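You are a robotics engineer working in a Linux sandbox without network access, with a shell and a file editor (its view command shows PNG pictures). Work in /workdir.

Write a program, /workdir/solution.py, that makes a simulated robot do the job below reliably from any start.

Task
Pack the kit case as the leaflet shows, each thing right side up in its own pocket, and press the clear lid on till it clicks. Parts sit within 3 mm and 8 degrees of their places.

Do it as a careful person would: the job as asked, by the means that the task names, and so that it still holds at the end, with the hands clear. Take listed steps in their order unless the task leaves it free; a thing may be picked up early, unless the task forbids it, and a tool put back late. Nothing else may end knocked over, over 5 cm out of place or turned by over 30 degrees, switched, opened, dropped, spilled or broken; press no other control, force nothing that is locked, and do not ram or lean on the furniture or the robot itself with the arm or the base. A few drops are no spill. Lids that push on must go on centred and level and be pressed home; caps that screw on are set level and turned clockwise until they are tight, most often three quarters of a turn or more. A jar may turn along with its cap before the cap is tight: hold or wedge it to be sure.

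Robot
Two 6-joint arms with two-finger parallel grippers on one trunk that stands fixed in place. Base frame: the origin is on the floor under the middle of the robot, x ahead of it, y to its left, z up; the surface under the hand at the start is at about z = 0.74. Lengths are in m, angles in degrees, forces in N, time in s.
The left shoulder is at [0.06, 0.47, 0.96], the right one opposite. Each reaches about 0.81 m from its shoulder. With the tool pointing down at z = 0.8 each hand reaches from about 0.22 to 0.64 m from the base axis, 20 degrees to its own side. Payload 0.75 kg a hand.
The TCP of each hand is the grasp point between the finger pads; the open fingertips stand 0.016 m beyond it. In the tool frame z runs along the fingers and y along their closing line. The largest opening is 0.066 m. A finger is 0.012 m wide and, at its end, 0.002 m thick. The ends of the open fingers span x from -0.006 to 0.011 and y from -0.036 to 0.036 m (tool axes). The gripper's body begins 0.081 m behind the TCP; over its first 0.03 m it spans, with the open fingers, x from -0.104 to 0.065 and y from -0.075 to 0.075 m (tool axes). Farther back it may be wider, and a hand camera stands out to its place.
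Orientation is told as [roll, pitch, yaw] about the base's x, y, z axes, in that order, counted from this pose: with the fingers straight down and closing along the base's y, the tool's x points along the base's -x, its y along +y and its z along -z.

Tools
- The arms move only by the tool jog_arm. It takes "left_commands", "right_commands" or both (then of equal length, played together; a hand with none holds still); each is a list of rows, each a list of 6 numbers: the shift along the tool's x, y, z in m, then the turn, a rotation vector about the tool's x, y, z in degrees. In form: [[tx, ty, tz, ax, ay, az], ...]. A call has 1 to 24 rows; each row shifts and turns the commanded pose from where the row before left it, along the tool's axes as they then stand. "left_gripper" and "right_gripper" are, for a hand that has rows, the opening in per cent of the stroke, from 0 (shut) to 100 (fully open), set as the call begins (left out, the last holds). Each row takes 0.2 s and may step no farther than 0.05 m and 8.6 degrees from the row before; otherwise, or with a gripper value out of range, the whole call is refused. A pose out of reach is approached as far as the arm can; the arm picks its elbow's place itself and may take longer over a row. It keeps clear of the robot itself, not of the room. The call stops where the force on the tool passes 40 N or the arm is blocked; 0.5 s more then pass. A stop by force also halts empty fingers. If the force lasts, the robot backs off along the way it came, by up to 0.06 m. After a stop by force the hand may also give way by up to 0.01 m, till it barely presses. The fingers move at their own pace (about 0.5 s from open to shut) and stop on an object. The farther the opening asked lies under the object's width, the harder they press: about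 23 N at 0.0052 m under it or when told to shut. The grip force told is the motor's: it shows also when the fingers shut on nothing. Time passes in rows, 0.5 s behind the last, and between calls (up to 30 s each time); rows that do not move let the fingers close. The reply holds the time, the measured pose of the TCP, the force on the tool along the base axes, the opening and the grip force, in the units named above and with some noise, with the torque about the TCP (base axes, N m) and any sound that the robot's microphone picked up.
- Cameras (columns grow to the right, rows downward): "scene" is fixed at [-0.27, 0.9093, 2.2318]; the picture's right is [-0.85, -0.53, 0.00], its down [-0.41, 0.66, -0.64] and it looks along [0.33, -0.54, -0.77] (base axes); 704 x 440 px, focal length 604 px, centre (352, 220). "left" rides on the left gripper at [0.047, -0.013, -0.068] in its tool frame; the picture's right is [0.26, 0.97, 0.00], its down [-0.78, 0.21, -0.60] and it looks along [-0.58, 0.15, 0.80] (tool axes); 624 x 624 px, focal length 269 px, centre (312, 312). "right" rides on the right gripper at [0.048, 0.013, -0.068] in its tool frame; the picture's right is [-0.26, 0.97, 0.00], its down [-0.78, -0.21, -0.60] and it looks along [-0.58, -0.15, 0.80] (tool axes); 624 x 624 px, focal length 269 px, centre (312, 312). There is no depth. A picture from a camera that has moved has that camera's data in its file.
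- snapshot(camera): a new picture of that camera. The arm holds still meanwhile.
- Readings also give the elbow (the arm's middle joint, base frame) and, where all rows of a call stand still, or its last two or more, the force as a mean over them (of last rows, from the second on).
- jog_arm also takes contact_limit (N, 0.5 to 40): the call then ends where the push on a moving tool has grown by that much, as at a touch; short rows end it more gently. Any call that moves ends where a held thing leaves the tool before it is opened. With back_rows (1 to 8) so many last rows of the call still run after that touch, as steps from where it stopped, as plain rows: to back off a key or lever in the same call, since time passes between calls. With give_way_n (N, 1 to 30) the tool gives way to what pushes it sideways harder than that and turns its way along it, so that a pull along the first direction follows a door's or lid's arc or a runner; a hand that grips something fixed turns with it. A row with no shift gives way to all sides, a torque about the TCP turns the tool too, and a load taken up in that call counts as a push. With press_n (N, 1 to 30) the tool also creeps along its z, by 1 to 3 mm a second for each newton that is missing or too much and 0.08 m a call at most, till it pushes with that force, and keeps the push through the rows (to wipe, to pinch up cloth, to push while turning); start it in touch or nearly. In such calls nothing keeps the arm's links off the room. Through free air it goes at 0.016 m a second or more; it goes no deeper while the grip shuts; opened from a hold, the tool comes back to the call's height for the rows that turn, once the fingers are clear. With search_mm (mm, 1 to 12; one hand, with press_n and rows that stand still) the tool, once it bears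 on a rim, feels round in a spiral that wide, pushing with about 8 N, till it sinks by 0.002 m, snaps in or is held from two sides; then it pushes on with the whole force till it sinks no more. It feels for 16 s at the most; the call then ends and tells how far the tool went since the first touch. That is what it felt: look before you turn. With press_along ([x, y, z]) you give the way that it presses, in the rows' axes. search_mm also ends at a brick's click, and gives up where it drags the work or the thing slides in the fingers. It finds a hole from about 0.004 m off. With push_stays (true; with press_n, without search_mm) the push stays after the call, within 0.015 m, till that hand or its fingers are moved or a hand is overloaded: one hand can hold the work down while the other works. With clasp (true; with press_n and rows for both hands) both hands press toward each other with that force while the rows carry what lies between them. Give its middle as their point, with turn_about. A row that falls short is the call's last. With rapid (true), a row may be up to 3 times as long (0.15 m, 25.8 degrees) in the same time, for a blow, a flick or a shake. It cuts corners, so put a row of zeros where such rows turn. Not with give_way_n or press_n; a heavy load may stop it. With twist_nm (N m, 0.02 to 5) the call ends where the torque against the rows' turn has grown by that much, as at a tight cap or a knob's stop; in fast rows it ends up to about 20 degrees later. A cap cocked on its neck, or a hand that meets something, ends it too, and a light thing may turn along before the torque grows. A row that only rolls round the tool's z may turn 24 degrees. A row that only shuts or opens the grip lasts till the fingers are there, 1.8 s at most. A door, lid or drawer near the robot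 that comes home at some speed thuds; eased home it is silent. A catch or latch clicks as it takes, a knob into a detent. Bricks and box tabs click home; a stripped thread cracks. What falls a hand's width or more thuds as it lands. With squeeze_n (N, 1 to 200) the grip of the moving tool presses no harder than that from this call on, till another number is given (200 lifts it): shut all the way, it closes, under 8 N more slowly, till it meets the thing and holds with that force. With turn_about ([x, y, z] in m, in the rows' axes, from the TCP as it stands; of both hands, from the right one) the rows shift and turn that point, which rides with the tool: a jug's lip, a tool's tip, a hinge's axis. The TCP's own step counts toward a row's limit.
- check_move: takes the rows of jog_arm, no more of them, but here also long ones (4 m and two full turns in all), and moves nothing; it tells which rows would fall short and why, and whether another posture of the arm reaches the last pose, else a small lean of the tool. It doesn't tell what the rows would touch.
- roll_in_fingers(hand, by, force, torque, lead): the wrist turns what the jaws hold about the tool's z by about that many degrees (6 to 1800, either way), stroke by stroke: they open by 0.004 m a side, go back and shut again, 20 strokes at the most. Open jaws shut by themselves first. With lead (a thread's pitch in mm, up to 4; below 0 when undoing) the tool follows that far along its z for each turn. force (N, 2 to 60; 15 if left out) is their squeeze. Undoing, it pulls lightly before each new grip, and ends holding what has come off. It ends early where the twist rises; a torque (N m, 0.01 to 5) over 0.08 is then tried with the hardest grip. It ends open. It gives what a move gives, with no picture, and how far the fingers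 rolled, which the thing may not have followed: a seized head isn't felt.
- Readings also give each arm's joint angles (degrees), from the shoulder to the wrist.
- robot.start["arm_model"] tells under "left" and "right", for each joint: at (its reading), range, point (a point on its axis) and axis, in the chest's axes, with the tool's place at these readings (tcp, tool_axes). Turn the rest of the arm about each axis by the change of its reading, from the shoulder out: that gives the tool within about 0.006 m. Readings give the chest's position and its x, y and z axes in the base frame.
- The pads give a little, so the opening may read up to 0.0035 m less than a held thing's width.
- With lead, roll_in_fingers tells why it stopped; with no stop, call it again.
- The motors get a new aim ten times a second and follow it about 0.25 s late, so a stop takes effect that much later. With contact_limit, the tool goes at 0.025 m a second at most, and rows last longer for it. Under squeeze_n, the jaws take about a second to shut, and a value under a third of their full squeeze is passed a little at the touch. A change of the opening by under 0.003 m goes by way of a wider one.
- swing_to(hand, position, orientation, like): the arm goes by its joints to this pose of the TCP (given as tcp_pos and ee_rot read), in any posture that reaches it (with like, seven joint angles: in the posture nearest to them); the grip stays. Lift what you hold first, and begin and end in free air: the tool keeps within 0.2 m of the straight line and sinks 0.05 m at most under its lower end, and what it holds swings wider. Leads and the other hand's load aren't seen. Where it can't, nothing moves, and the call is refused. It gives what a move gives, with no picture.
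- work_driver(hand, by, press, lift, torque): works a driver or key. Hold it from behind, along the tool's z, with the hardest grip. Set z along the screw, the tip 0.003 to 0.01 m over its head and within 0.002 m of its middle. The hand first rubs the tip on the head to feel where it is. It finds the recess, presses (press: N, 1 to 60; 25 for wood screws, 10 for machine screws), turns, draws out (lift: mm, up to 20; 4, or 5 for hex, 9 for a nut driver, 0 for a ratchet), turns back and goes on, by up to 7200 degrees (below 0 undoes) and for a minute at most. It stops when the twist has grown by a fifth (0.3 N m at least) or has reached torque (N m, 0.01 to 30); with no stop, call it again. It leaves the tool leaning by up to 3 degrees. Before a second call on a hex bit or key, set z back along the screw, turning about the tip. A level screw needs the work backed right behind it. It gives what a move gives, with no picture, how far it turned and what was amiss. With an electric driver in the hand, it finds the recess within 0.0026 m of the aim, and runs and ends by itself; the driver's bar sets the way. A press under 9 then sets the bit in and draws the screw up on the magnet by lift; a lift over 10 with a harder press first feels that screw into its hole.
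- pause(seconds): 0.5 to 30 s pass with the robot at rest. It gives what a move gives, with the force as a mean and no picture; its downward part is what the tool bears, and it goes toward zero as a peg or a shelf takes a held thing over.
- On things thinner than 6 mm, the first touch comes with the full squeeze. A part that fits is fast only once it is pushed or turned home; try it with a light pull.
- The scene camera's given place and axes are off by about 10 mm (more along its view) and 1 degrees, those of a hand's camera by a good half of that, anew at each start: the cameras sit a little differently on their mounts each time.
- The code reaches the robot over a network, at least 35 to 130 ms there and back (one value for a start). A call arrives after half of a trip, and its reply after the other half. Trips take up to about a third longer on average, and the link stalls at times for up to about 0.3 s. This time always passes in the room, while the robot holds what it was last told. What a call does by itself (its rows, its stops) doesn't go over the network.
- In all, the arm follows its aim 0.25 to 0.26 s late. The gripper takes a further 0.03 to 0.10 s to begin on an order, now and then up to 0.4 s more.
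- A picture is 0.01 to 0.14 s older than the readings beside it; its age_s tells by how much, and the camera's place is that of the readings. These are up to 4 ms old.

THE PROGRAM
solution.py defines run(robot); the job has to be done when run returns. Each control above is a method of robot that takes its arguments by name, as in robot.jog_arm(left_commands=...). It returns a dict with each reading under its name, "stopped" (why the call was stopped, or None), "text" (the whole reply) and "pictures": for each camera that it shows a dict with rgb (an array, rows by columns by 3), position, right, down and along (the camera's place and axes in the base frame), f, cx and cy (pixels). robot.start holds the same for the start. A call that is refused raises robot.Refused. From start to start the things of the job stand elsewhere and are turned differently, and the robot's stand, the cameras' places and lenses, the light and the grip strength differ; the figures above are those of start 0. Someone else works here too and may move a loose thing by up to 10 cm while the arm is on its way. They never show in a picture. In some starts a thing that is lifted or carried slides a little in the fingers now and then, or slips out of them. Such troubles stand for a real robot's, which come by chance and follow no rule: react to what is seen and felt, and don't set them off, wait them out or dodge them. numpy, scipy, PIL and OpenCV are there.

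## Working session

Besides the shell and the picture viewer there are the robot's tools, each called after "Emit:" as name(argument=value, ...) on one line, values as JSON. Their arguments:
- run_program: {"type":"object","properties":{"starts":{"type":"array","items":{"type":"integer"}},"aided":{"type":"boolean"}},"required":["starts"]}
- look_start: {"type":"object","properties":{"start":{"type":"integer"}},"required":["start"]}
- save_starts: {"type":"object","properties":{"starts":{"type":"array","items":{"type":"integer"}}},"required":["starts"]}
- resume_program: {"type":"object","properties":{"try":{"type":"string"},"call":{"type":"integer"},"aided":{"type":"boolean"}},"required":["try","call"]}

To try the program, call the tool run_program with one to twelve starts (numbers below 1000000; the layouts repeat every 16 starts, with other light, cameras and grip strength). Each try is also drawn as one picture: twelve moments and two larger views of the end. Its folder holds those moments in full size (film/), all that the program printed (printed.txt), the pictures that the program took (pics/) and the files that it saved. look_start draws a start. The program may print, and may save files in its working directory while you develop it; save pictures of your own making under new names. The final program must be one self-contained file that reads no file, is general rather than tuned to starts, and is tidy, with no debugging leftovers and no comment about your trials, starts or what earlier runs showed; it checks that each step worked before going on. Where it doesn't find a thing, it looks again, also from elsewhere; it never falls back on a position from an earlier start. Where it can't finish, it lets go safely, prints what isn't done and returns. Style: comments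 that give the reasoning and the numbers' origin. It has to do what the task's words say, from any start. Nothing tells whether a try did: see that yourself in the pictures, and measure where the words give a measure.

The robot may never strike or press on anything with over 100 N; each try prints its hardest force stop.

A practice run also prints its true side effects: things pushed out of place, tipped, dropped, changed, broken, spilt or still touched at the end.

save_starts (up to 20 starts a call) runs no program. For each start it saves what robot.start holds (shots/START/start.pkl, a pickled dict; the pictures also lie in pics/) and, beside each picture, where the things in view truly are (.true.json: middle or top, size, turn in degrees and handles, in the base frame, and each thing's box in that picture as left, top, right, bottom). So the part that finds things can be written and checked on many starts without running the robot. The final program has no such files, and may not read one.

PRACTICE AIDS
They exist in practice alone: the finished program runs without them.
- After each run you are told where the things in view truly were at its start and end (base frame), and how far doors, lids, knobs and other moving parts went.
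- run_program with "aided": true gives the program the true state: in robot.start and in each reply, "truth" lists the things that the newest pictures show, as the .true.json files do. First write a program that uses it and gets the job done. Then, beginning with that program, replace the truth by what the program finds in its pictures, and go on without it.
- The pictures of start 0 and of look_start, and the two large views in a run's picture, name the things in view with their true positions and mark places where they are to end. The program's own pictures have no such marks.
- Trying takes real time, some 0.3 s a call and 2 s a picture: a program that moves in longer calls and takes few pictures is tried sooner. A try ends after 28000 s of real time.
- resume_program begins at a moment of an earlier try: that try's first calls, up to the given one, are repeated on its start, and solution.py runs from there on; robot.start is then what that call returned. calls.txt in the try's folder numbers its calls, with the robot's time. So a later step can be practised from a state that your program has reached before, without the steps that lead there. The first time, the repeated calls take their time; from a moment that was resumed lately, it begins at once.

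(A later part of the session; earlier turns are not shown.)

```bash
cd /workdir && cat dev/src/10_base.py dev/src/20_arm.py dev/src/30_view.py
```

```text
"""Packs the kit case in the leaflet's order and presses its clear lid on.

The pockets leave 0.75 mm a side, while the arms are read some 10 mm and several degrees off.
So each arm is first calibrated against the case, whose pockets make a good target. Then every
part is found, taken, measured in the fingers, lined up over its pocket, set in and checked.
Lengths are in m and angles in radians, unless a comment says otherwise.
"""
from functools import lru_cache

import cv2
import numpy as np
from scipy.optimize import least_squares
from scipy.spatial.transform import Rotation

MM = 0.001
DEG = np.pi / 180
TABLE = 0.74  # The world is laid so that the table has this height; calibration takes up the rest.
SIDES = ("left", "right")


class Trouble(Exception):
    """A step did not work; the text says what was seen or felt."""


# ---------------------------------------------------------------- poses

def turn(vector):
    return Rotation.from_rotvec(np.reshape(vector, (-1, 3))).as_matrix().reshape(np.shape(vector) + (3,))


def turn_vector(rotation):
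    return Rotation.from_matrix(rotation).as_rotvec()


def about_z(angle):
    return turn(np.multiply.outer(angle, [0, 0, 1.0]))


def about_y(angle):
    return turn(np.multiply.outer(angle, [0, 1.0, 0]))


def pose(position=(0, 0, 0), rotation=np.eye(3)):
    """A 4 x 4 pose, or a stack of them."""
    position = np.asarray(position, float)
    out = np.zeros(np.broadcast_shapes(position.shape[:-1], rotation.shape[:-2]) + (4, 4))
    out[..., :3, :3], out[..., :3, 3], out[..., 3, 3] = rotation, position, 1
    return out


def level_pose(x, y, z, yaw=0.0):
    return pose([x, y, z], about_z(yaw))


def raised(place, height):
    return pose([0, 0, height]) @ place


def inverse(place):
    return np.linalg.inv(place)


def carry(place, points):
    """Points given in a pose's own frame, in the frame that the pose stands in."""
    return np.asarray(points) @ np.swapaxes(place[..., :3, :3], -1, -2) + place[..., None, :3, 3]


def small_move(six):
    return pose(six[:3], turn(six[3:]))


def difference(a, b):
    """The shift and turn, in a's axes, that lead from pose a to pose b."""
    step = inverse(a) @ b
    return np.r_[step[:3, 3], turn_vector(step[:3, :3])]


def yaw_of(place):
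    return np.arctan2(place[1, 0], place[0, 0])


def levelled(place, z):
    return level_pose(*place[:2, 3], z, yaw_of(place))


def wrapped(angle, period=2 * np.pi):
    return (angle + period / 2) % period - period / 2


FINGERS_DOWN = np.diag([-1.0, 1.0, -1.0])


def hand_rotation(heading, tilt):
    """The fingers close along a level line; the camera looks, and the tips lean, toward heading."""
    return about_z(heading) @ about_y(-tilt) @ FINGERS_DOWN


# ---------------------------------------------------------------- the arm's geometry
# Links and joint ranges as robot.start["arm_model"] gives them; the ranges are kept a little
# short, the elbow short of straight (11 degrees) and the wrist's pitch short of its singularity.

SHOULDER = {"left": np.array([0.06, 0.47, 0.96]), "right": np.array([0.06, -0.47, 0.96])}
UPPER_ARM, FOREARM, HAND = np.array([0.06, 0, 0.3]), 0.3, 0.2
JOINTS_LOW = np.array([-165, -95, 24, -165, 14, -171]) * DEG
JOINTS_HIGH = np.array([165, 69.2, 168, 165, 121, 171]) * DEG


def chain(side, q):
    """The tool's pose, and each joint's axis and a point on it."""
    swung = about_z(q[0])
    upper = swung @ about_y(q[1])
    fore = upper @ about_y(q[2])
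    rolled = fore @ about_z(q[3])
    hand = rolled @ about_y(q[4])
    elbow = SHOULDER[side] + upper @ UPPER_ARM
    wrist = elbow + fore[:, 2] * FOREARM
    axes = np.array([swung[:, 2], swung[:, 1], swung[:, 1], fore[:, 2], rolled[:, 1], hand[:, 2]])
    points = np.array([SHOULDER[side], SHOULDER[side], elbow, wrist, wrist, wrist])
    return pose(wrist + hand[:, 2] * HAND, hand @ about_z(q[5])), axes, points


def forward(side, q):
    return chain(side, q)[0]


def backward(side, tool):
    """Elbow-up joint angles for a tool pose or a stack of them; too far a pose straightens the elbow."""
    wrist = tool[..., :3, 3] - tool[..., :3, 2] * HAND - SHOULDER[side]
    swing = np.arctan2(wrist[..., 1], wrist[..., 0])
    out, up = np.hypot(wrist[..., 0], wrist[..., 1]), wrist[..., 2]
    span, upper = np.hypot(out, up), np.linalg.norm(UPPER_ARM)
    cosine = np.clip((upper ** 2 + span ** 2 - FOREARM ** 2) / (2 * upper * span), -1, 1)
    lean = np.arctan2(out, up) - np.arccos(cosine)
    fore = np.arctan2(out - upper * np.sin(lean), up - upper * np.cos(lean))
    lift = lean - np.arctan2(UPPER_ARM[0], UPPER_ARM[2])
    m = np.swapaxes(about_z(swing) @ about_y(fore), -1, -2) @ tool[..., :3, :3]
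    return np.stack([swing, lift, fore - lift, np.arctan2(m[..., 1, 2], m[..., 0, 2]),
                     np.arccos(np.clip(m[..., 2, 2], -1, 1)), np.arctan2(m[..., 2, 1], -m[..., 2, 0])], -1)


def room_in_joints(q):
    """How far the tightest joint is from its end; below 0 is out of reach."""
    return np.minimum(q - JOINTS_LOW, JOINTS_HIGH - q).min(-1)


# ---------------------------------------------------------------- the gripper's shape
# Measured in its own and the other hand's camera, in tool axes (mm). A finger's sections from tip
# to root: z, x from and to, and how far its inner and outer face lie beyond half the opening.

FINGER = np.array([(16, -2, 8, 0, 2), (-20, -14, 18, 3, 17), (-35, -19, 22, 4.5, 24),
                   (-53, -26, 28, 6, 28), (-60, -25, 26, 7, 28)]) * MM
TIP = np.array([3, 0, 16]) * MM
BLOCKS = np.array([((-40, 32), (-80, 80), (-105, -75)),      # rail
                   ((-118, -60), (-33, 33), (-142, -93)),    # block on the far side
                   ((43, 67), (-27, 27), (-97, -73)),        # hand camera
                   ((-40, 40), (-40, 40), (-220, -105))]) * MM  # wrist
FULL_GAP = 0.0661


def finger_corners(gap, sign):
    return np.array([(x, sign * (gap / 2 + y), z) for z, x0, x1, y0, y1 in FINGER
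                     for x in (x0, x1) for y in (y0, y1)])


@lru_cache
def gripper_points(gap):
    """Points all over the gripper, close enough together that no part fits between them."""
    points = []
    for z in np.r_[16:-20:-4, -20:-61:-8] * MM:
        x0, x1, y0, y1 = (np.interp(-z, -FINGER[:, 0], FINGER[:, k]) for k in range(1, 5))
        points += [(x, sign * (gap / 2 + y), z) for x in np.linspace(x0, x1, 4)
                   for y in (y0, (y0 + y1) / 2, y1) for sign in (-1, 1)]
    for block in BLOCKS:
        xs, ys = (np.linspace(low, high, int((high - low) / 0.012) + 2) for low, high in block[:2])
        points += [(x, y, z) for x in xs for y in ys for z in block[2]
                   if x in (xs[0], xs[-1]) or y in (ys[0], ys[-1])]
    return np.array(points)


# ---------------------------------------------------------------- moving an arm
# A joint sticks until its command leads it by more than its friction, and gravity shifts that dead
# band. Measured by moving to and fro all over the table, in degrees: the band's half width, and
# what each metre of the arm's weighted lever adds to that width and to the band's middle.

FRICTION = np.array([0.16, 0.55, 0.6, 0.14, 0.24, 0.2]) * DEG
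FRICTION_PER_LEVER = np.array([0, 0.85, 0, 0, 0, 0]) * DEG
SAG_PER_LEVER = np.array([0, -1.9, -0.8, -4.0, -2.2, 0]) * DEG
STILL = 0.03 * DEG  # Less than the readings resolve: such a joint is left stuck.
ROW_SHIFT, ROW_TURN, CALL_ROWS = 0.048, 8.3 * DEG, 24  # just inside what jog_arm takes


def read_tool(side, reply):
    rotation = Rotation.from_euler("xyz", reply[side + "_ee_rot"], degrees=True).as_matrix()
    return pose(reply[side + "_tcp_pos"], rotation @ FINGERS_DOWN)


def read_camera(picture):
    axes = np.array([picture["right"], picture["down"], picture["along"]]).T
    return pose(picture["position"], Rotation.from_matrix(axes).as_matrix())


class Arm:
    """One arm, told where to go in true world poses.

    The truth differs from the readings by an offset in each joint, a small move of the arm's
    base and one of the camera on its mount: 18 numbers, which calibration fills in.
    """

    def __init__(self, robot, side):
        self.robot, self.side, self.reply = robot, side, robot.start
        self.read_mount = inverse(read_tool(side, robot.start)) @ read_camera(robot.start["pictures"][side])
        self.errors = np.zeros(18)
        self.mat_colour = None    # the table's mat in this hand's camera
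        self.command = None       # the pose that the next row starts from; None after a stop
        self.bias = np.zeros(6)   # what the friction model lacks at present, learnt move by move

    def true_pose(self, q, errors=None):
        errors = self.errors if errors is None else errors
        return self._base(errors) @ forward(self.side, q + errors[:6])

    def camera_pose(self, q, errors=None):
        errors = self.errors if errors is None else errors
        return self.true_pose(q, errors) @ self.read_mount @ small_move(errors[12:])

    def joints_for(self, tool):
        return backward(self.side, inverse(self._base(self.errors)) @ tool) - self.errors[:6]

    def _base(self, errors):
        return pose(SHOULDER[self.side]) @ small_move(errors[6:12]) @ pose(-SHOULDER[self.side])

    @property
    def joints(self):
        return backward(self.side, read_tool(self.side, self.reply))

    @property
    def tool(self):
        return self.true_pose(self.joints)

    @property
    def gap(self):
        return self.reply[self.side + "_finger_gap"]

    def dead_band(self, q):
        """The middle and the half width of the range of leads at which the joints stay stuck."""
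        tool, axes, points = chain(self.side, q)
        shoulder, elbow, wrist = points[1], points[2], points[3]
        masses = ((1, 0.6, (shoulder + elbow) / 2), (2, 0.6, (elbow + wrist) / 2),
                  (5, 1.0, (wrist + tool[:3, 3]) / 2))
        lever = sum(mass * -np.cross(axes, centre - points)[:, 2] * (np.arange(6) <= last)
                    for last, mass, centre in masses)
        return SAG_PER_LEVER * lever + self.bias, FRICTION + FRICTION_PER_LEVER * np.abs(lever)

    def anchor(self):
        """Rows are relative; swing_to sets a known command, here one that holds the arm still."""
        q = self.joints
        self.bias = np.zeros(6)
        target = forward(self.side, q + self.dead_band(q)[0])
        angles = Rotation.from_matrix(target[:3, :3] @ FINGERS_DOWN).as_euler("xyz", degrees=True)
        self.reply = self.robot.swing_to(hand=self.side, position=target[:3, 3].tolist(), orientation=angles.tolist())
        self.command = target

    def send(self, commands, gap=None, **options):
        """Plays joint commands, one a row."""
        rows = []
        for q in commands:
            target = forward(self.side, q)
            step = difference(self.command, target)
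            count = int(max(np.linalg.norm(step[:3]) / ROW_SHIFT, np.linalg.norm(step[3:]) / ROW_TURN)) + 1
            part = turn(step[3:] / count)
            shift = step[:3] / count
            for _ in range(count):
                rows.append(np.r_[shift, step[3:] / count / DEG].tolist())
                shift = part.T @ shift
            self.command = target
        if gap is not None:
            options[self.side + "_gripper"] = float(np.clip(100 * gap / FULL_GAP, 0, 100))
        for first in range(0, len(rows), CALL_ROWS):
            self.reply = self.robot.jog_arm(**{self.side + "_commands": rows[first:first + CALL_ROWS]}, **options)
            if self.reply["stopped"] or "out of reach" in self.reply["text"]:
                self.command = None
                raise Trouble(f"the {self.side} arm stopped short: {self.reply['stopped'] or 'out of reach'}")

    def follow(self, path, gap=None, free=True, **options):
        """Leads each joint along the path by the edge of its dead band, then eases it to the middle.

        A joint that need not move keeps its command. In free air, what is left of the error
        teaches the bias.
        """
        if self.command is None:
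            self.anchor()
        at, way, kept, commands = self.joints, np.zeros(6), backward(self.side, self.command), []
        for q in path:
            moving = np.abs(q - at) > STILL
            way, at = np.where(moving, np.sign(q - at), way), np.where(moving, q, at)
            middle, width = self.dead_band(q)
            commands.append(np.where(way == 0, kept, q + middle + way * width))
        self.send(commands + [commands[-1], commands[-1] - way * width], gap, **options)
        if free:
            self.bias += 0.5 * np.clip(path[-1] - self.joints, -0.6 * DEG, 0.6 * DEG) * (way != 0)

    def straight(self, goal, speed=0.02, start=None):
        """Joint angles along a straight line, speed metres a row, the last row a short one."""
        start = self.tool if start is None else start
        step = difference(start, goal)
        count = int(max(np.linalg.norm(step[:3]) / speed, np.linalg.norm(step[3:]) / (7 * DEG))) + 1
        shares = np.arange(1, count + 1) / count
        if count > 1:
            shares = np.r_[shares[:-1], 1 - 0.25 / count, 1]
        path = self.joints_for(np.array([start @ small_move(step * share) for share in shares]))
        if room_in_joints(path).min() < -3 * DEG:
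            raise Trouble(f"a short move is out of the {self.side} arm's reach")
        return list(path)

    def go(self, goal, speed=0.02, gap=None, **options):
        self.follow(self.straight(goal, speed), gap, **options)

    def reach(self, goal, within, gap=None):
        """Goes there, and makes up for what friction has left, up to twice."""
        self.go(goal, gap=gap)
        for _ in range(2):
            if np.linalg.norm(self.tool[:3, 3] - goal[:3, 3]) > within:
                self.go(goal)

    def set_gap(self, gap, **options):
        """Works the fingers alone; two still rows and the call's own wait give them their time."""
        if self.command is None:
            self.anchor()
        self.send([backward(self.side, self.command)] * 2, gap, **options)


# ---------------------------------------------------------------- pictures

def sample(image, pixels):
    """Values of an image at an array of (column, row) places of two or more dimensions."""
    flat = np.ascontiguousarray(pixels, np.float32).reshape(pixels.shape[0], -1, 2)
    values = cv2.remap(image, flat, None, cv2.INTER_LINEAR, borderValue=0)
    return values.reshape(pixels.shape[:-1] + image.shape[2:])


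class View:
    """One picture of a hand camera, with the joint angles that it was taken at."""

    def __init__(self, arm, picture, gap):
        self.arm = arm
        self.joints = backward(arm.side, read_camera(picture) @ inverse(arm.read_mount))
        self.rgb = picture["rgb"]
        self.focal = picture["f"]
        self.centre = np.array([picture["cx"], picture["cy"]]) - 0.5  # pixel middles count from 0
        self.gap, self._paints = gap, {}
        self.update()

    def update(self):
        """Takes over the arm's latest calibration, and marks what the fingers hide."""
        self.tool, self.camera = self.arm.true_pose(self.joints), self.arm.camera_pose(self.joints)
        self.open = self.without([carry(self.tool, finger_corners(self.gap, sign)) for sign in (-1, 1)], 6,
                                 np.pad(np.ones(np.subtract(self.rgb.shape[:2], 6), np.uint8), 3))

    def project(self, points):
        """Pixels of world points; those behind the camera land far outside the picture."""
        local = (points - self.camera[:3, 3]) @ self.camera[:3, :3]
        return local[..., :2] / np.maximum(local[..., 2:], 0.004) * self.focal + self.centre

    def without(self, bodies, border, mask=None):
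        """The mask of open pixels, less the convex bodies (sets of world points) and a border."""
        mask = (self.open if mask is None else mask).copy()
        for points in bodies:
            ahead = (points - self.camera[:3, 3]) @ self.camera[:3, 2] > 0.004
            if ahead.sum() > 2:
                hull = cv2.convexHull(np.clip(self.project(points[ahead]), -5000, 5000).round().astype(np.int32))
                cv2.fillConvexPoly(mask, hull, 0)
                cv2.polylines(mask, [hull], True, 0, 2 * border + 1)
        return mask

    def painted(self, paint):
        """1 where the picture has that paint, else 0."""
        if paint not in self._paints:
            balanced = cv2.GaussianBlur(self.rgb * (MAT_TINT / self.arm.mat_colour).astype(np.float32), (3, 3), 0.6)
            hue, saturation, value = cv2.split(cv2.cvtColor(balanced, cv2.COLOR_RGB2HSV))
            (h0, h1), (s0, s1), (v0, v1) = paint
            in_hue = (hue >= h0) & (hue <= h1) if h0 < h1 else (hue >= h0) | (hue <= h1)
            self._paints[paint] = (in_hue & (saturation >= s0) & (saturation <= s1)
                                   & (value >= v0) & (value <= v1)).astype(np.int8)
        return self._paints[paint].astype(np.float32)

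    def from_above(self, image, corner, size, cell, height):
        """The image as it lies on a level plane: columns run along x and rows along y from corner."""
        lens = np.array([[self.focal, 0, self.centre[0]], [0, self.focal, self.centre[1]], [0, 0, 1]])
        plane = np.c_[[cell, 0, 0], [0, cell, 0], np.r_[corner, height] - self.camera[:3, 3]]
        mapping = lens @ self.camera[:3, :3].T @ plane
        out = cv2.warpPerspective(image, mapping, size, flags=cv2.INTER_LINEAR | cv2.WARP_INVERSE_MAP)
        ahead = np.add.outer(mapping[2, 1] * np.arange(size[1]), mapping[2, 0] * np.arange(size[0])) + mapping[2, 2]
        out[ahead < 0.02] = 0
        return out


def look(arm):
    return View(arm, arm.robot.snapshot(camera=arm.side)["pictures"][arm.side], arm.gap)


# ---------------------------------------------------------------- fitting outlines to edges
# An outline is an array with a row for each point: its place and tangent in the thing's own frame,
# and +1 or -1 where the right or left of the tangent (seen from above) must be the brighter, else 0.

def circle(radius, z, count=32, centre=(0, 0), sign=0):
    angle = np.arange(count) * 2 * np.pi / count
    c, s, one = np.cos(angle), np.sin(angle), np.ones(count)
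    return np.c_[centre[0] + radius * c, centre[1] + radius * s, z * one, -s, c, 0 * one, sign * one]


def segment(start, end, count, sign=0):
    """Points along a straight edge, clear of its two corners."""
    start, run = np.asarray(start, float), np.subtract(end, start)
    places = start + np.outer((np.arange(count) + 1) / (count + 1), run)
    return np.c_[places, np.tile(np.r_[run / np.linalg.norm(run), sign], (count, 1))]


def corners(length, width, z, centre=(0, 0)):
    return np.array([(centre[0] + a * length / 2, centre[1] + b * width / 2, z)
                     for a, b in ((1, -1), (1, 1), (-1, 1), (-1, -1))])


def rectangle(length, width, z, spacing, centre=(0, 0), sign=0):
    points = corners(length, width, z, centre)
    return np.vstack([segment(a, b, max(3, int(np.linalg.norm(b - a) / spacing)), sign)
                      for a, b in zip(points, np.roll(points, -1, 0))])


def moved(place, outline):
    return np.c_[carry(place, outline[:, :3]), outline[:, 3:6] @ place[:3, :3].T, outline[:, 6]]


def find_edges(view, mask, place, outline, reach):
    """Looks reach pixels to either side of each outline point for the best edge.

    Returns for the points in open view: their world places, the image normals, the edges'
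    offsets in pixels and their contrast as a share of the brightness there.
    """
    points, tangents = carry(place, outline[:, :3]), outline[:, 3:6] @ place[:3, :3].T
    pixels = view.project(points)
    along = view.project(points + 0.1 * MM * tangents) - pixels
    along /= np.linalg.norm(along, axis=1, keepdims=True) + 1e-12
    normals = np.c_[-along[:, 1], along[:, 0]]
    seen = sample(mask, pixels[:, None] + normals[:, None] * np.array([-2, 0, 2])[:, None]).min(1) > 0
    points, pixels, along, normals, signs = (a[seen] for a in (points, pixels, along, normals, outline[:, 6]))
    if not seen.any():
        return points, normals, np.zeros(0), np.zeros(0)
    steps = np.arange(-reach - 2, reach + 2.01, 0.5)
    line = pixels[:, None] + normals[:, None] * steps[:, None]
    profile = sum(sample(view.rgb, line + k * along[:, None]).astype(float) for k in (-1, 0, 1)) / 3
    rise = profile[:, 4:] + profile[:, 3:-1] - profile[:, 1:-3] - profile[:, :-4]
    step = np.where(signs[:, None] == 0, np.sqrt((rise ** 2).mean(2)), signs[:, None] * rise.mean(2)) / 2
    step = np.maximum(step, 0) * (sample(mask, line[:, 2:-2]) > 0)
    steps = steps[2:-2]
    peak = (step[:, 1:-1] >= step[:, :-2]) & (step[:, 1:-1] > step[:, 2:])
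    best = (step[:, 1:-1] * peak * np.exp(-0.5 * (steps[1:-1] / reach) ** 2)).argmax(1) + 1
    rows = np.arange(len(best))
    before, top, after = (step[rows, best + k] for k in (-1, 0, 1))
    offsets = steps[best] + 0.25 * (after - before) / np.maximum(2 * top - before - after, 1e-6)
    contrast = top * peak[rows, best - 1] / (profile[rows, best + 2].mean(1) + 25)
    return points, normals, np.clip(offsets, -reach - 1, reach + 1), contrast


class Fit:
    """Moves a thing's pose until its outline lies on the edges in one or more views.

    outline_from(eye) gives the outline as seen from a place in the thing's frame. doubt holds the
    expected error of the first guess, three shifts and three turns in the thing's axes; 0 holds
    one fast. reaches are the search widths in pixels, from coarse to fine.
    """

    def __init__(self, views, masks, outline_from, guess, doubt, reaches, least_contrast=0.06):
        self.place = guess
        prior = 1 / np.maximum(doubt, 1e-7) ** 2
        for reach in reaches:
            slopes, offsets, contrast = self._measure(views, masks, outline_from, reach)
            clear = np.clip(contrast / least_contrast - 1, 0, 1)
            so_far, move = difference(guess, self.place), np.zeros(6)
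            noise = max(0.4, reach / 4)
            for spread in (2, 1.4, 1, 1):  # ever less patience with edges that belong to other things
                weights = clear / (1 + ((offsets - slopes @ move) / (spread * noise)) ** 2) ** 2 / noise ** 2
                self.information = slopes.T @ (slopes * weights[:, None])
                move = np.linalg.solve(self.information + np.diag(prior),
                                       slopes.T @ (weights * offsets) - prior * so_far)
            self.place = self.place @ small_move(move)
        self.seen = len(offsets)
        self.hits = int(((np.abs(offsets - slopes @ move) < 1.0) & (contrast > least_contrast)).sum())
        self.share = self.hits / max(self.seen, 1)

    def _measure(self, views, masks, outline_from, reach):
        found = []
        for view, mask in zip(views, masks):
            outline = outline_from((inverse(self.place) @ view.camera)[:3, 3])
            points, normals, offsets, contrast = find_edges(view, mask, self.place, outline, reach)
            local = (points - view.camera[:3, 3]) @ view.camera[:3, :3]
            pull = np.c_[normals, -(normals * local[:, :2]).sum(1) / local[:, 2]] * view.focal / local[:, 2:]
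            pull = pull @ view.camera[:3, :3].T @ self.place[:3, :3]
            found.append((np.c_[pull, np.cross(carry(inverse(self.place), points), pull)], offsets, contrast))
        return (np.concatenate(column) for column in zip(*found))
```

```bash
cd /workdir && cat dev/src/40_case.py dev/src/50_parts.py
```

```text
# ---------------------------------------------------------------- the case
# Its frame has the origin in the middle of the foam's top, x along the long side and y toward the
# row of boxes. Sizes (mm) were measured from many calibrated pictures of the empty case.

FOAM, TRAY = (260 * MM, 170 * MM), (268 * MM, 178 * MM)
FOAM_TOP, TRAY_RIM, POCKET_DEPTH = TABLE + 22 * MM, TABLE + 12 * MM, 12 * MM
PLAY = 0.72 * MM  # between a part and its pocket, a side


class Kind:
    """A sort of part: a block of length x width x height (mm), or with no width a round one.

    paint is that of its top face; spot, if any, the paint and radius (mm) of a mark in its middle.
    """

    def __init__(self, name, length, width, height, paint, spot=None):
        self.name, self.round, self.paint, self.spot = name, width is None, paint, spot
        self.length, self.width, self.height = length * MM, (width or length) * MM, height * MM


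# A paint is the range of hue (degrees), saturation and value in a picture that is balanced by the
# table's mat, the mat's value being 1. Each is two to three times as wide as the spread seen.
DARK = ((0, 360), (0, 1), (0, 0.56))
MAT = ((190, 214), (0.15, 0.36), (0.66, 1.3))
MAT_TINT = np.array([0.76, 0.91, 1.0])
RED = Kind("red switch box", 72, 20, 23, ((350, 12), (0.35, 1), (0.75, 9)))
BROWN = Kind("brown switch box", 72, 20, 23, ((13, 33), (0.2, 0.7), (0.45, 1.02)))
BLUE = Kind("blue switch box", 72, 20, 23, ((208, 230), (0.45, 1), (0.9, 9)))
PACK = Kind("controller pack", 40, 26, 23, ((0, 360), (0, 0.13), (1.05, 9)), (((208, 235), (0.3, 1), (0.4, 1.2)), 5))
TIN = Kind("cable tin", 50, None, 24, ((115, 155), (0.22, 1), (0.5, 9)))
SEAT = Kind("ball seat", 44, None, 22, DARK, (DARK, 9))
BALL = Kind("ball", 34, None, 34, ((250, 285), (0.25, 1), (0.4, 9)))
LUBE = Kind("lube pot", 28, None, 28, ((44, 70), (0.25, 1), (0.95, 9)))
VIAL = Kind("screw vial", 19, None, 40, ((13, 38), (0.33, 1), (0.98, 9)))
KNOB = Kind("knob", 22, None, 22, ((34, 70), (0.2, 1), (0.6, 9)), (((0, 360), (0, 1), (0, 0.7)), 5))
LEG = Kind("tenting leg", 16, None, 34, DARK)
RING = Kind("spare ring", 42, None, 5, DARK, (MAT, 8))  # not on the leaflet: only to be kept clear of


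class Pocket:
    def __init__(self, kind, x, y, yaw=0.0):
        self.kind, self.filled = kind, False
        self.place = level_pose(x * MM, y * MM, 0, yaw)

    def outline(self):
        """The pocket's lip in the case's frame: dark inside, bright foam outside."""
        kind = self.kind
        lip = (circle(kind.length / 2 + PLAY, 0, sign=1) if kind.round else
               rectangle(kind.length + 2 * PLAY, kind.width + 2 * PLAY, 0, 4 * MM, sign=1))
        return moved(self.place, lip)


class Case:
    def __init__(self):
        self.place = None
        # In the leaflet's order: its steps 2, 3 and 4.
        self.pockets = [Pocket(RED, -85.35, 60.25), Pocket(BROWN, 0, 60.25), Pocket(BLUE, 85.35, 60.25),
                        Pocket(TIN, 6.0, 0), Pocket(SEAT, -52.2, 0), Pocket(BALL, -102.4, 0),
                        Pocket(PACK, 62.2, 0, 90 * DEG), Pocket(PACK, 104.4, 0, 90 * DEG),
                        Pocket(LUBE, 106.4, -60.2), Pocket(VIAL, 71.3, -60.2),
                        *(Pocket(KNOB, x, -60.2) for x in (39.15, 7.0)),
                        *(Pocket(LEG, x, -60.2) for x in (-24.1, -52.2, -80.3, -108.4))]

    def outline(self):
        return np.vstack([rectangle(*FOAM, 0, 5 * MM, sign=-1)]
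                         + [pocket.outline() for pocket in self.pockets if not pocket.filled])

    def fit(self, view, guess, doubt, reaches, mask=None):
        outline = self.outline()
        return Fit([view], [view.open if mask is None else mask], lambda eye: outline, guess, doubt, reaches)

    def _pattern(self, yaw, cell, size):
        """Bright foam, dark empty pockets and dark tray from above, and where the pattern counts."""
        grid = (np.indices((size, size)).T - (size - 1) / 2) * cell
        local = np.dstack([grid, np.zeros((size, size))]) @ about_z(yaw)
        beyond = (np.abs(local[..., :2]) - np.array(FOAM) / 2).max(2)
        pattern, counts = np.where(beyond < 0, 1, -1).astype(np.float32), beyond < 5 * MM
        for pocket in self.pockets:
            own, kind = carry(inverse(pocket.place), local)[..., :2], pocket.kind
            out = (np.linalg.norm(own, axis=2) - kind.length / 2 if kind.round else
                   (np.abs(own) - [kind.length / 2, kind.width / 2]).max(2))
            pattern[out < 0] = -1
            counts &= (out > 3 * MM) | (not pocket.filled)
        return (pattern - pattern[counts].mean()) * counts

    def search(self, view, mask=None):
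        """Finds the case anywhere in a view, by its pattern and then by its edges; else None."""
        cell, size, corner = 3 * MM, 113, np.array([0.0, -0.7])
        grey = np.log(view.rgb.mean(2, dtype=np.float32) + 15)
        top = view.from_above(grey, corner, (330, 440), cell, FOAM_TOP)
        seen = view.from_above((view.open if mask is None else mask).astype(np.float32), corner, (330, 440), cell, FOAM_TOP) > 0.99
        around = cv2.blur(top * seen, (25, 25)) / (cv2.blur(seen.astype(np.float32), (25, 25)) + 1e-3)
        relief = np.clip(top - around, -0.2, 0.2) * seen
        matches = []
        for yaw in np.arange(0, 360, 4) * DEG:
            _, score, _, at = cv2.minMaxLoc(cv2.matchTemplate(relief, self._pattern(yaw, cell, size), cv2.TM_CCORR))
            matches.append((score, *(corner + (np.array(at) + (size - 1) / 2) * cell), yaw))
        fits = [self.fit(view, level_pose(x, y, FOAM_TOP, yaw), ROUGH_CASE, (9, 7, 5, 4, 3, 2, 2), mask)
                for _, x, y, yaw in sorted(matches, reverse=True)[:4]]
        best = max(fits, key=lambda fit: fit.hits)
        return best if best.hits > 80 and best.share > 0.6 else None


# The task gives some millimetres and up to 6 degrees for an arm that is not calibrated.
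ROUGH_CASE = np.array([0.015, 0.015, 0.015, 0.08, 0.08, 0.08])
ERROR_SIZES = np.repeat([2 * DEG, 2 * DEG, 5 * MM, 0.5 * DEG, 6 * MM, 0.5 * DEG], 3)


class Calibration:
    """Solves for both arms' errors and the case's place from sightings of the case."""

    def __init__(self, arms):
        self.arms, self.sightings = arms, []

    def add(self, view, fit):
        """Keeps where the case lies from the camera, weighted by how well the picture tells it."""
        floor = np.diag(np.repeat([0.1 * MM, 0.03 * DEG], 3) ** 2)  # the readings' own steadiness
        spread = np.linalg.inv(fit.information + np.diag(1 / ROUGH_CASE ** 2)) + floor
        self.sightings.append((view.arm, view.joints, inverse(view.camera) @ fit.place,
                               np.linalg.cholesky(np.linalg.inv(spread)).T))

    def solve(self, case):
        """Updates the arms and the case; returns each sighting's misfit in its own sigmas."""
        def errors_of(arm, values):
            return values[:18] if arm.side == "left" else values[18:36]

        def misfits(values):
            place = level_pose(*values[36:38], FOAM_TOP, values[38])
            return np.array([weight @ difference(arm.camera_pose(q, errors_of(arm, values)) @ seen, place)
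                             for arm, q, seen, weight in self.sightings])

        start = np.r_[self.arms["left"].errors, self.arms["right"].errors, case.place[:2, 3], yaw_of(case.place)]
        values = least_squares(lambda v: np.r_[misfits(v).ravel(), v[:36] / np.tile(ERROR_SIZES, 2)], start,
                               x_scale=0.01, ftol=1e-4).x
        for arm in self.arms.values():
            arm.errors = errors_of(arm, values)
        case.place = level_pose(*values[36:38], FOAM_TOP, values[38])
        return np.sqrt((misfits(values) ** 2).mean(1))


# ---------------------------------------------------------------- the parts
# A part's frame has its origin in the middle of its foot, z up and x along its length.

def body_points(kind):
    """Points whose convex hull is the part."""
    if kind is BALL:
        radius = kind.length / 2
        return np.vstack([circle(radius * np.sin(a), radius * (1 - np.cos(a)), 12)[:, :3]
                          for a in np.linspace(0, np.pi, 7)])
    if kind.round:
        return np.vstack([circle(kind.length / 2, z, 16)[:, :3] for z in (0, kind.height)])
    return np.vstack([corners(kind.length, kind.width, z) for z in (0, kind.height)])


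def part_outline(kind, eye):
    """The edges of a part that show from eye: its top, its flanks and the near side of its foot."""
    radius, height = kind.length / 2, kind.height
    if kind is LID:
        return lid_outline(eye)
    if kind is BALL:
        sight = eye - [0, 0, radius]
        share = radius / np.linalg.norm(sight)
        rim = circle(radius * np.sqrt(1 - share ** 2), radius * share, 48)
        axes = Rotation.align_vectors([sight], [[0, 0, 1]])[0].as_matrix()
        return np.c_[rim[:, :3] @ axes.T + [0, 0, radius], rim[:, 3:6] @ axes.T, rim[:, 6]]
    if kind.round:
        edges, away = [circle(radius, height, 40)], np.hypot(eye[0], eye[1])
        if kind is KNOB:
            edges = [circle(9.9 * MM, height, 32), circle(6.3 * MM, height, 24, sign=1)]
        if away > radius + 0.15 * eye[2]:  # from straighter above, the flank merges with the top's edge
            foot = circle(radius, 0, 40)
            edges.append(foot[foot[:, :2] @ eye[:2] > radius ** 2])
            for angle in np.arctan2(eye[1], eye[0]) + np.array([-1, 1]) * np.arccos(radius / away):
                at = radius * np.array([np.cos(angle), np.sin(angle)])
                edges.append(segment([*at, 0], [*at, height], 8))
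        return np.vstack(edges)
    edges, foot = [rectangle(kind.length, kind.width, height, 2.5 * MM)], corners(kind.length, kind.width, 0)
    for a, b in zip(foot, np.roll(foot, -1, 0)):
        length = np.linalg.norm(b - a)
        if np.cross(b - a, [0, 0, 1]) @ (eye - a) / length > 0.15 * eye[2]:
            edges += [segment(a, b, int(length / (2.5 * MM)))] + [segment(c, c + [0, 0, height], 5) for c in (a, b)]
    return np.vstack(edges)


def fit_part(kind, views, masks, guess, doubt, reaches):
    return Fit(views, masks, lambda eye: part_outline(kind, eye), guess, doubt, reaches)


def best_fit(kind, views, masks, guess, doubt, shifts):
    """The fit that meets the most edges, of those begun at several shifts from the guess."""
    return max((fit_part(kind, views, masks, guess @ pose(shift), doubt, (7, 5, 3, 2, 2)) for shift in shifts),
               key=lambda fit: fit.hits)


def likeness(kind, views, masks, place):
    """About 1 where the kind's top face shows at that place, near 0 where not; None if out of view."""
    top = kind.height * (0.5 if kind is BALL else 1)
    if kind.round:
        face, beyond = circle(kind.length * 0.36, top, 24), circle(kind.length / 2 + 5 * MM, top, 24)
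    else:
        face, beyond = (rectangle(kind.length + grow, kind.width + grow, top, 3 * MM) for grow in (-4 * MM, 8 * MM))
    tests = [(face, kind.paint), (beyond, kind.paint)]
    if kind.spot:
        tests.append((circle(kind.spot[1] * MM * 0.7, top, 12), kind.spot[0]))
    shares = []
    for points, paint in tests:
        seen, matching = 0, 0
        for view, mask in zip(views, masks):
            pixels = view.project(carry(place, points[:, :3]))[None]
            shown = sample(mask, pixels) > 0
            if shown.any():
                seen, matching = seen + shown.sum(), matching + sample(view.painted(paint), pixels)[shown].sum()
        if seen < 0.3 * len(points):
            return None
        shares.append(matching / seen)
    return (shares[0] - shares[1]) * (0.25 + 0.75 * shares[2] if kind.spot else 1)


# ---------------------------------------------------------------- searching the table
# Maps of the table: columns run along x and rows along y.

MAP_CORNER, MAP_CELL, MAP_SIZE = np.array([0.0, -0.84]), 2 * MM, (520, 800)
ON_TABLE = np.array([6 * MM, 6 * MM, 1.5 * MM, 0, 0, 0.15])  # doubt for a thing known to stand level


def to_cells(points):
    return (np.asarray(points)[..., :2] - MAP_CORNER) / MAP_CELL


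def from_cells(column, row):
    return MAP_CORNER + np.array([column, row]) * MAP_CELL


def disc(radius):
    reach = int(radius / MAP_CELL) + 1
    return (np.hypot(*(np.indices((2 * reach + 1,) * 2) - reach)) * MAP_CELL <= radius).astype(np.uint8)


def fill(chart, points, value):
    """Sets the convex hull of world points to that value in a map."""
    cv2.fillConvexPoly(chart, cv2.convexHull((to_cells(points) * 16).astype(np.int32)), value, shift=4)


def mosaic(views, masks, images, height):
    """The mean of the views' images on a level plane, and how well each cell is seen.

    A view counts up to 55 degrees off the vertical, and the more the steeper it looks.
    """
    total, weight = np.zeros(MAP_SIZE[::-1], np.float32), np.zeros(MAP_SIZE[::-1], np.float32)
    for view, mask, image in zip(views, masks, images):
        rows, columns = np.indices(mask.shape, np.float32)
        rays = np.dstack([(columns - view.centre[0]) / view.focal, (rows - view.centre[1]) / view.focal, rows * 0 + 1])
        steep = -(rays @ view.camera[2, :3]) / np.linalg.norm(rays, axis=2)
        trust = (np.maximum(steep - 0.57, 0) * mask).astype(np.float32)
        flat = view.from_above(np.dstack([trust * image.astype(np.float32), trust]), MAP_CORNER, MAP_SIZE, MAP_CELL, height)
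        total, weight = total + flat[..., 0], weight + flat[..., 1]
    return total / (weight + 1e-4), weight


def search_parts(kind, views, masks, count, base=TABLE):
    """Up to count places where that kind stands upright, the most convincing first."""
    top = base + kind.height * (0.5 if kind is BALL else 1)
    paint, weight = mosaic(views, masks, [view.painted(kind.paint) for view in views], top)
    inner, outer = disc(kind.length / 2), disc(kind.length / 2 + 7 * MM)
    inner = np.pad(inner, (len(outer) - len(inner)) // 2).astype(np.float32)
    area = inner.sum() if kind.round else kind.length * kind.width / MAP_CELL ** 2
    response = cv2.filter2D(paint, -1, inner / area - (outer - inner) / (outer - inner).sum())
    found = []
    for _ in range(count + 5):
        _, best, _, at = cv2.minMaxLoc(response)
        if best < 0.15:
            break
        cv2.circle(response, at, int(kind.length * 0.6 / MAP_CELL), 0, -1)
        centre, yaw = from_cells(*at), 0.0
        if not kind.round:  # the paint's own middle and long axis
            cells = np.argwhere(paint > 0.3)[:, ::-1]
            cells = cells[np.linalg.norm(cells - at, axis=1) * MAP_CELL < np.hypot(kind.length, kind.width) * 0.55]
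            if len(cells) < 10:
                continue
            middle, (a, b), angle = cv2.minAreaRect(cells.astype(np.float32))
            centre, yaw = from_cells(*middle), (angle + 90 * (a < b)) * DEG
        near = [k for k, view in enumerate(views)
                if np.linalg.norm(view.camera[:2, 3] - centre) < 1.3 * (view.camera[2, 3] - top)]
        if not near:
            continue
        shown = [views[k] for k in near], [masks[k] for k in near]
        fit = fit_part(kind, *shown, level_pose(*centre, base, yaw), ON_TABLE * [1, 1, 1, 1, 1, not kind.round], (5, 3, 2, 2))
        score = (likeness(kind, *shown, fit.place) or 0) * fit.share
        if score > 0.25 and all(np.linalg.norm(fit.place[:2, 3] - other[:2, 3]) > kind.width * 0.8 for _, other in found):
            found.append((score, level_pose(*fit.place[:2, 3], base, yaw_of(fit.place))))
    return sorted(found, key=lambda entry: -entry[0])[:count]


# ---------------------------------------------------------------- the lid and the leaflet
# The lid is a clear box as large as the tray, with a dark band round its foot and a dark handle.
# Its frame is in the middle of the foot, x along the long side.

LID_WALL, LID_BAND, LID_HEIGHT = 3 * MM, 4 * MM, 44 * MM
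LID = Kind("lid", 70, 14, 70, DARK)  # the sizes are its handle's, by which it is held
# The leaflet is a sheet that leans back from the robot; its frame is in the middle of its foot.
LEAFLET_WIDTH, LEAFLET_SLOPE, LEAFLET_LEAN = 0.41, 0.30, 29 * DEG
PAPER = ((0, 360), (0, 0.17), (0.8, 9))


def lid_outline(eye):
    """The two edges that bound the dark band on each side as seen from eye, and the handle's top."""
    foot, edges = corners(*TRAY, 0), [rectangle(LID.length, LID.width, LID.height, 3 * MM)]
    for a, b in zip(foot, np.roll(foot, -1, 0)):
        length = np.linalg.norm(b - a)
        outward = np.cross(b - a, [0, 0, 1]) / length
        from_outside = outward @ (eye - a) > 0
        for inset, z, sign in ((0, LID_BAND * (not from_outside), 1), (LID_WALL, LID_BAND * from_outside, -1)):
            shift = np.array([0, 0, z]) - outward * inset
            edges.append(segment(a + shift, b + shift, int(length / (6 * MM)), sign))
    return np.vstack(edges)


def best_match(chart, pattern, yaws, size):
    """The level place (x, y, yaw) at which a pattern, given as a function of x and y, suits a map best."""
    grid = (np.indices((size, size)).T - (size - 1) / 2) * MAP_CELL
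    padded, best = np.pad(chart, size // 2), (-np.inf,)
    for yaw in yaws:
        template = pattern(*np.moveaxis(grid @ about_z(yaw)[:2, :2], -1, 0)).astype(np.float32)
        _, score, _, at = cv2.minMaxLoc(cv2.matchTemplate(padded, template / np.abs(template).sum(), cv2.TM_CCORR))
        best = max(best, (score, *from_cells(*at), yaw))
    return best


def search_lid(views, masks):
    """The lid standing on the table, found by its band, a thin dark rectangle; else None."""
    grey, weight = mosaic(views, masks, [view.rgb.mean(2) / view.arm.mat_colour.mean() for view in views],
                          TABLE + LID_BAND / 2)
    grey[weight < 0.01] = 1
    valleys = np.minimum(cv2.morphologyEx(grey, cv2.MORPH_BLACKHAT, disc(7 * MM)), 0.15)
    _, x, y, yaw = best_match(
        cv2.GaussianBlur(valleys, (0, 0), 1),
        lambda x, y: np.abs(np.maximum(np.abs(x) - TRAY[0] / 2, np.abs(y) - TRAY[1] / 2) + LID_WALL / 2) < 2 * MM,
        np.arange(0, 180, 2.5) * DEG, 165)
    fit = Fit(views, masks, lid_outline, level_pose(x, y, TABLE, yaw), ON_TABLE, (5, 3, 2, 2))
    return fit if fit.hits > 100 and fit.share > 0.4 else None


def search_leaflet(views, masks):
    """The leaflet's foot: a long strip of paper with the mat before it and beyond its ends."""
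    paper, _ = mosaic(views, masks, [view.painted(PAPER) - view.painted(MAT) for view in views], TABLE + 8 * MM)

    def pattern(x, y):
        strip, across = (x > 0) & (x < 0.012), np.abs(y) - LEAFLET_WIDTH / 2
        return (strip & (across < 0)) * 1.0 - ((x < -0.006) & (x > -0.018) & (across < 0)) - (strip & (across > 0) & (across < 0.03))

    score, x, y, yaw = best_match(paper, pattern, np.arange(-40, 41, 2) * DEG, 241)
    return level_pose(x, y, TABLE, yaw) if score > 0.3 else None


def leaflet_points(leaflet):
    back, top = LEAFLET_SLOPE * np.sin(LEAFLET_LEAN), LEAFLET_SLOPE * np.cos(LEAFLET_LEAN)
    return carry(leaflet, [(x, side * LEAFLET_WIDTH / 2, z) for x, z in ((0, 0), (back, top), (back, 0)) for side in (-1, 1)])
```

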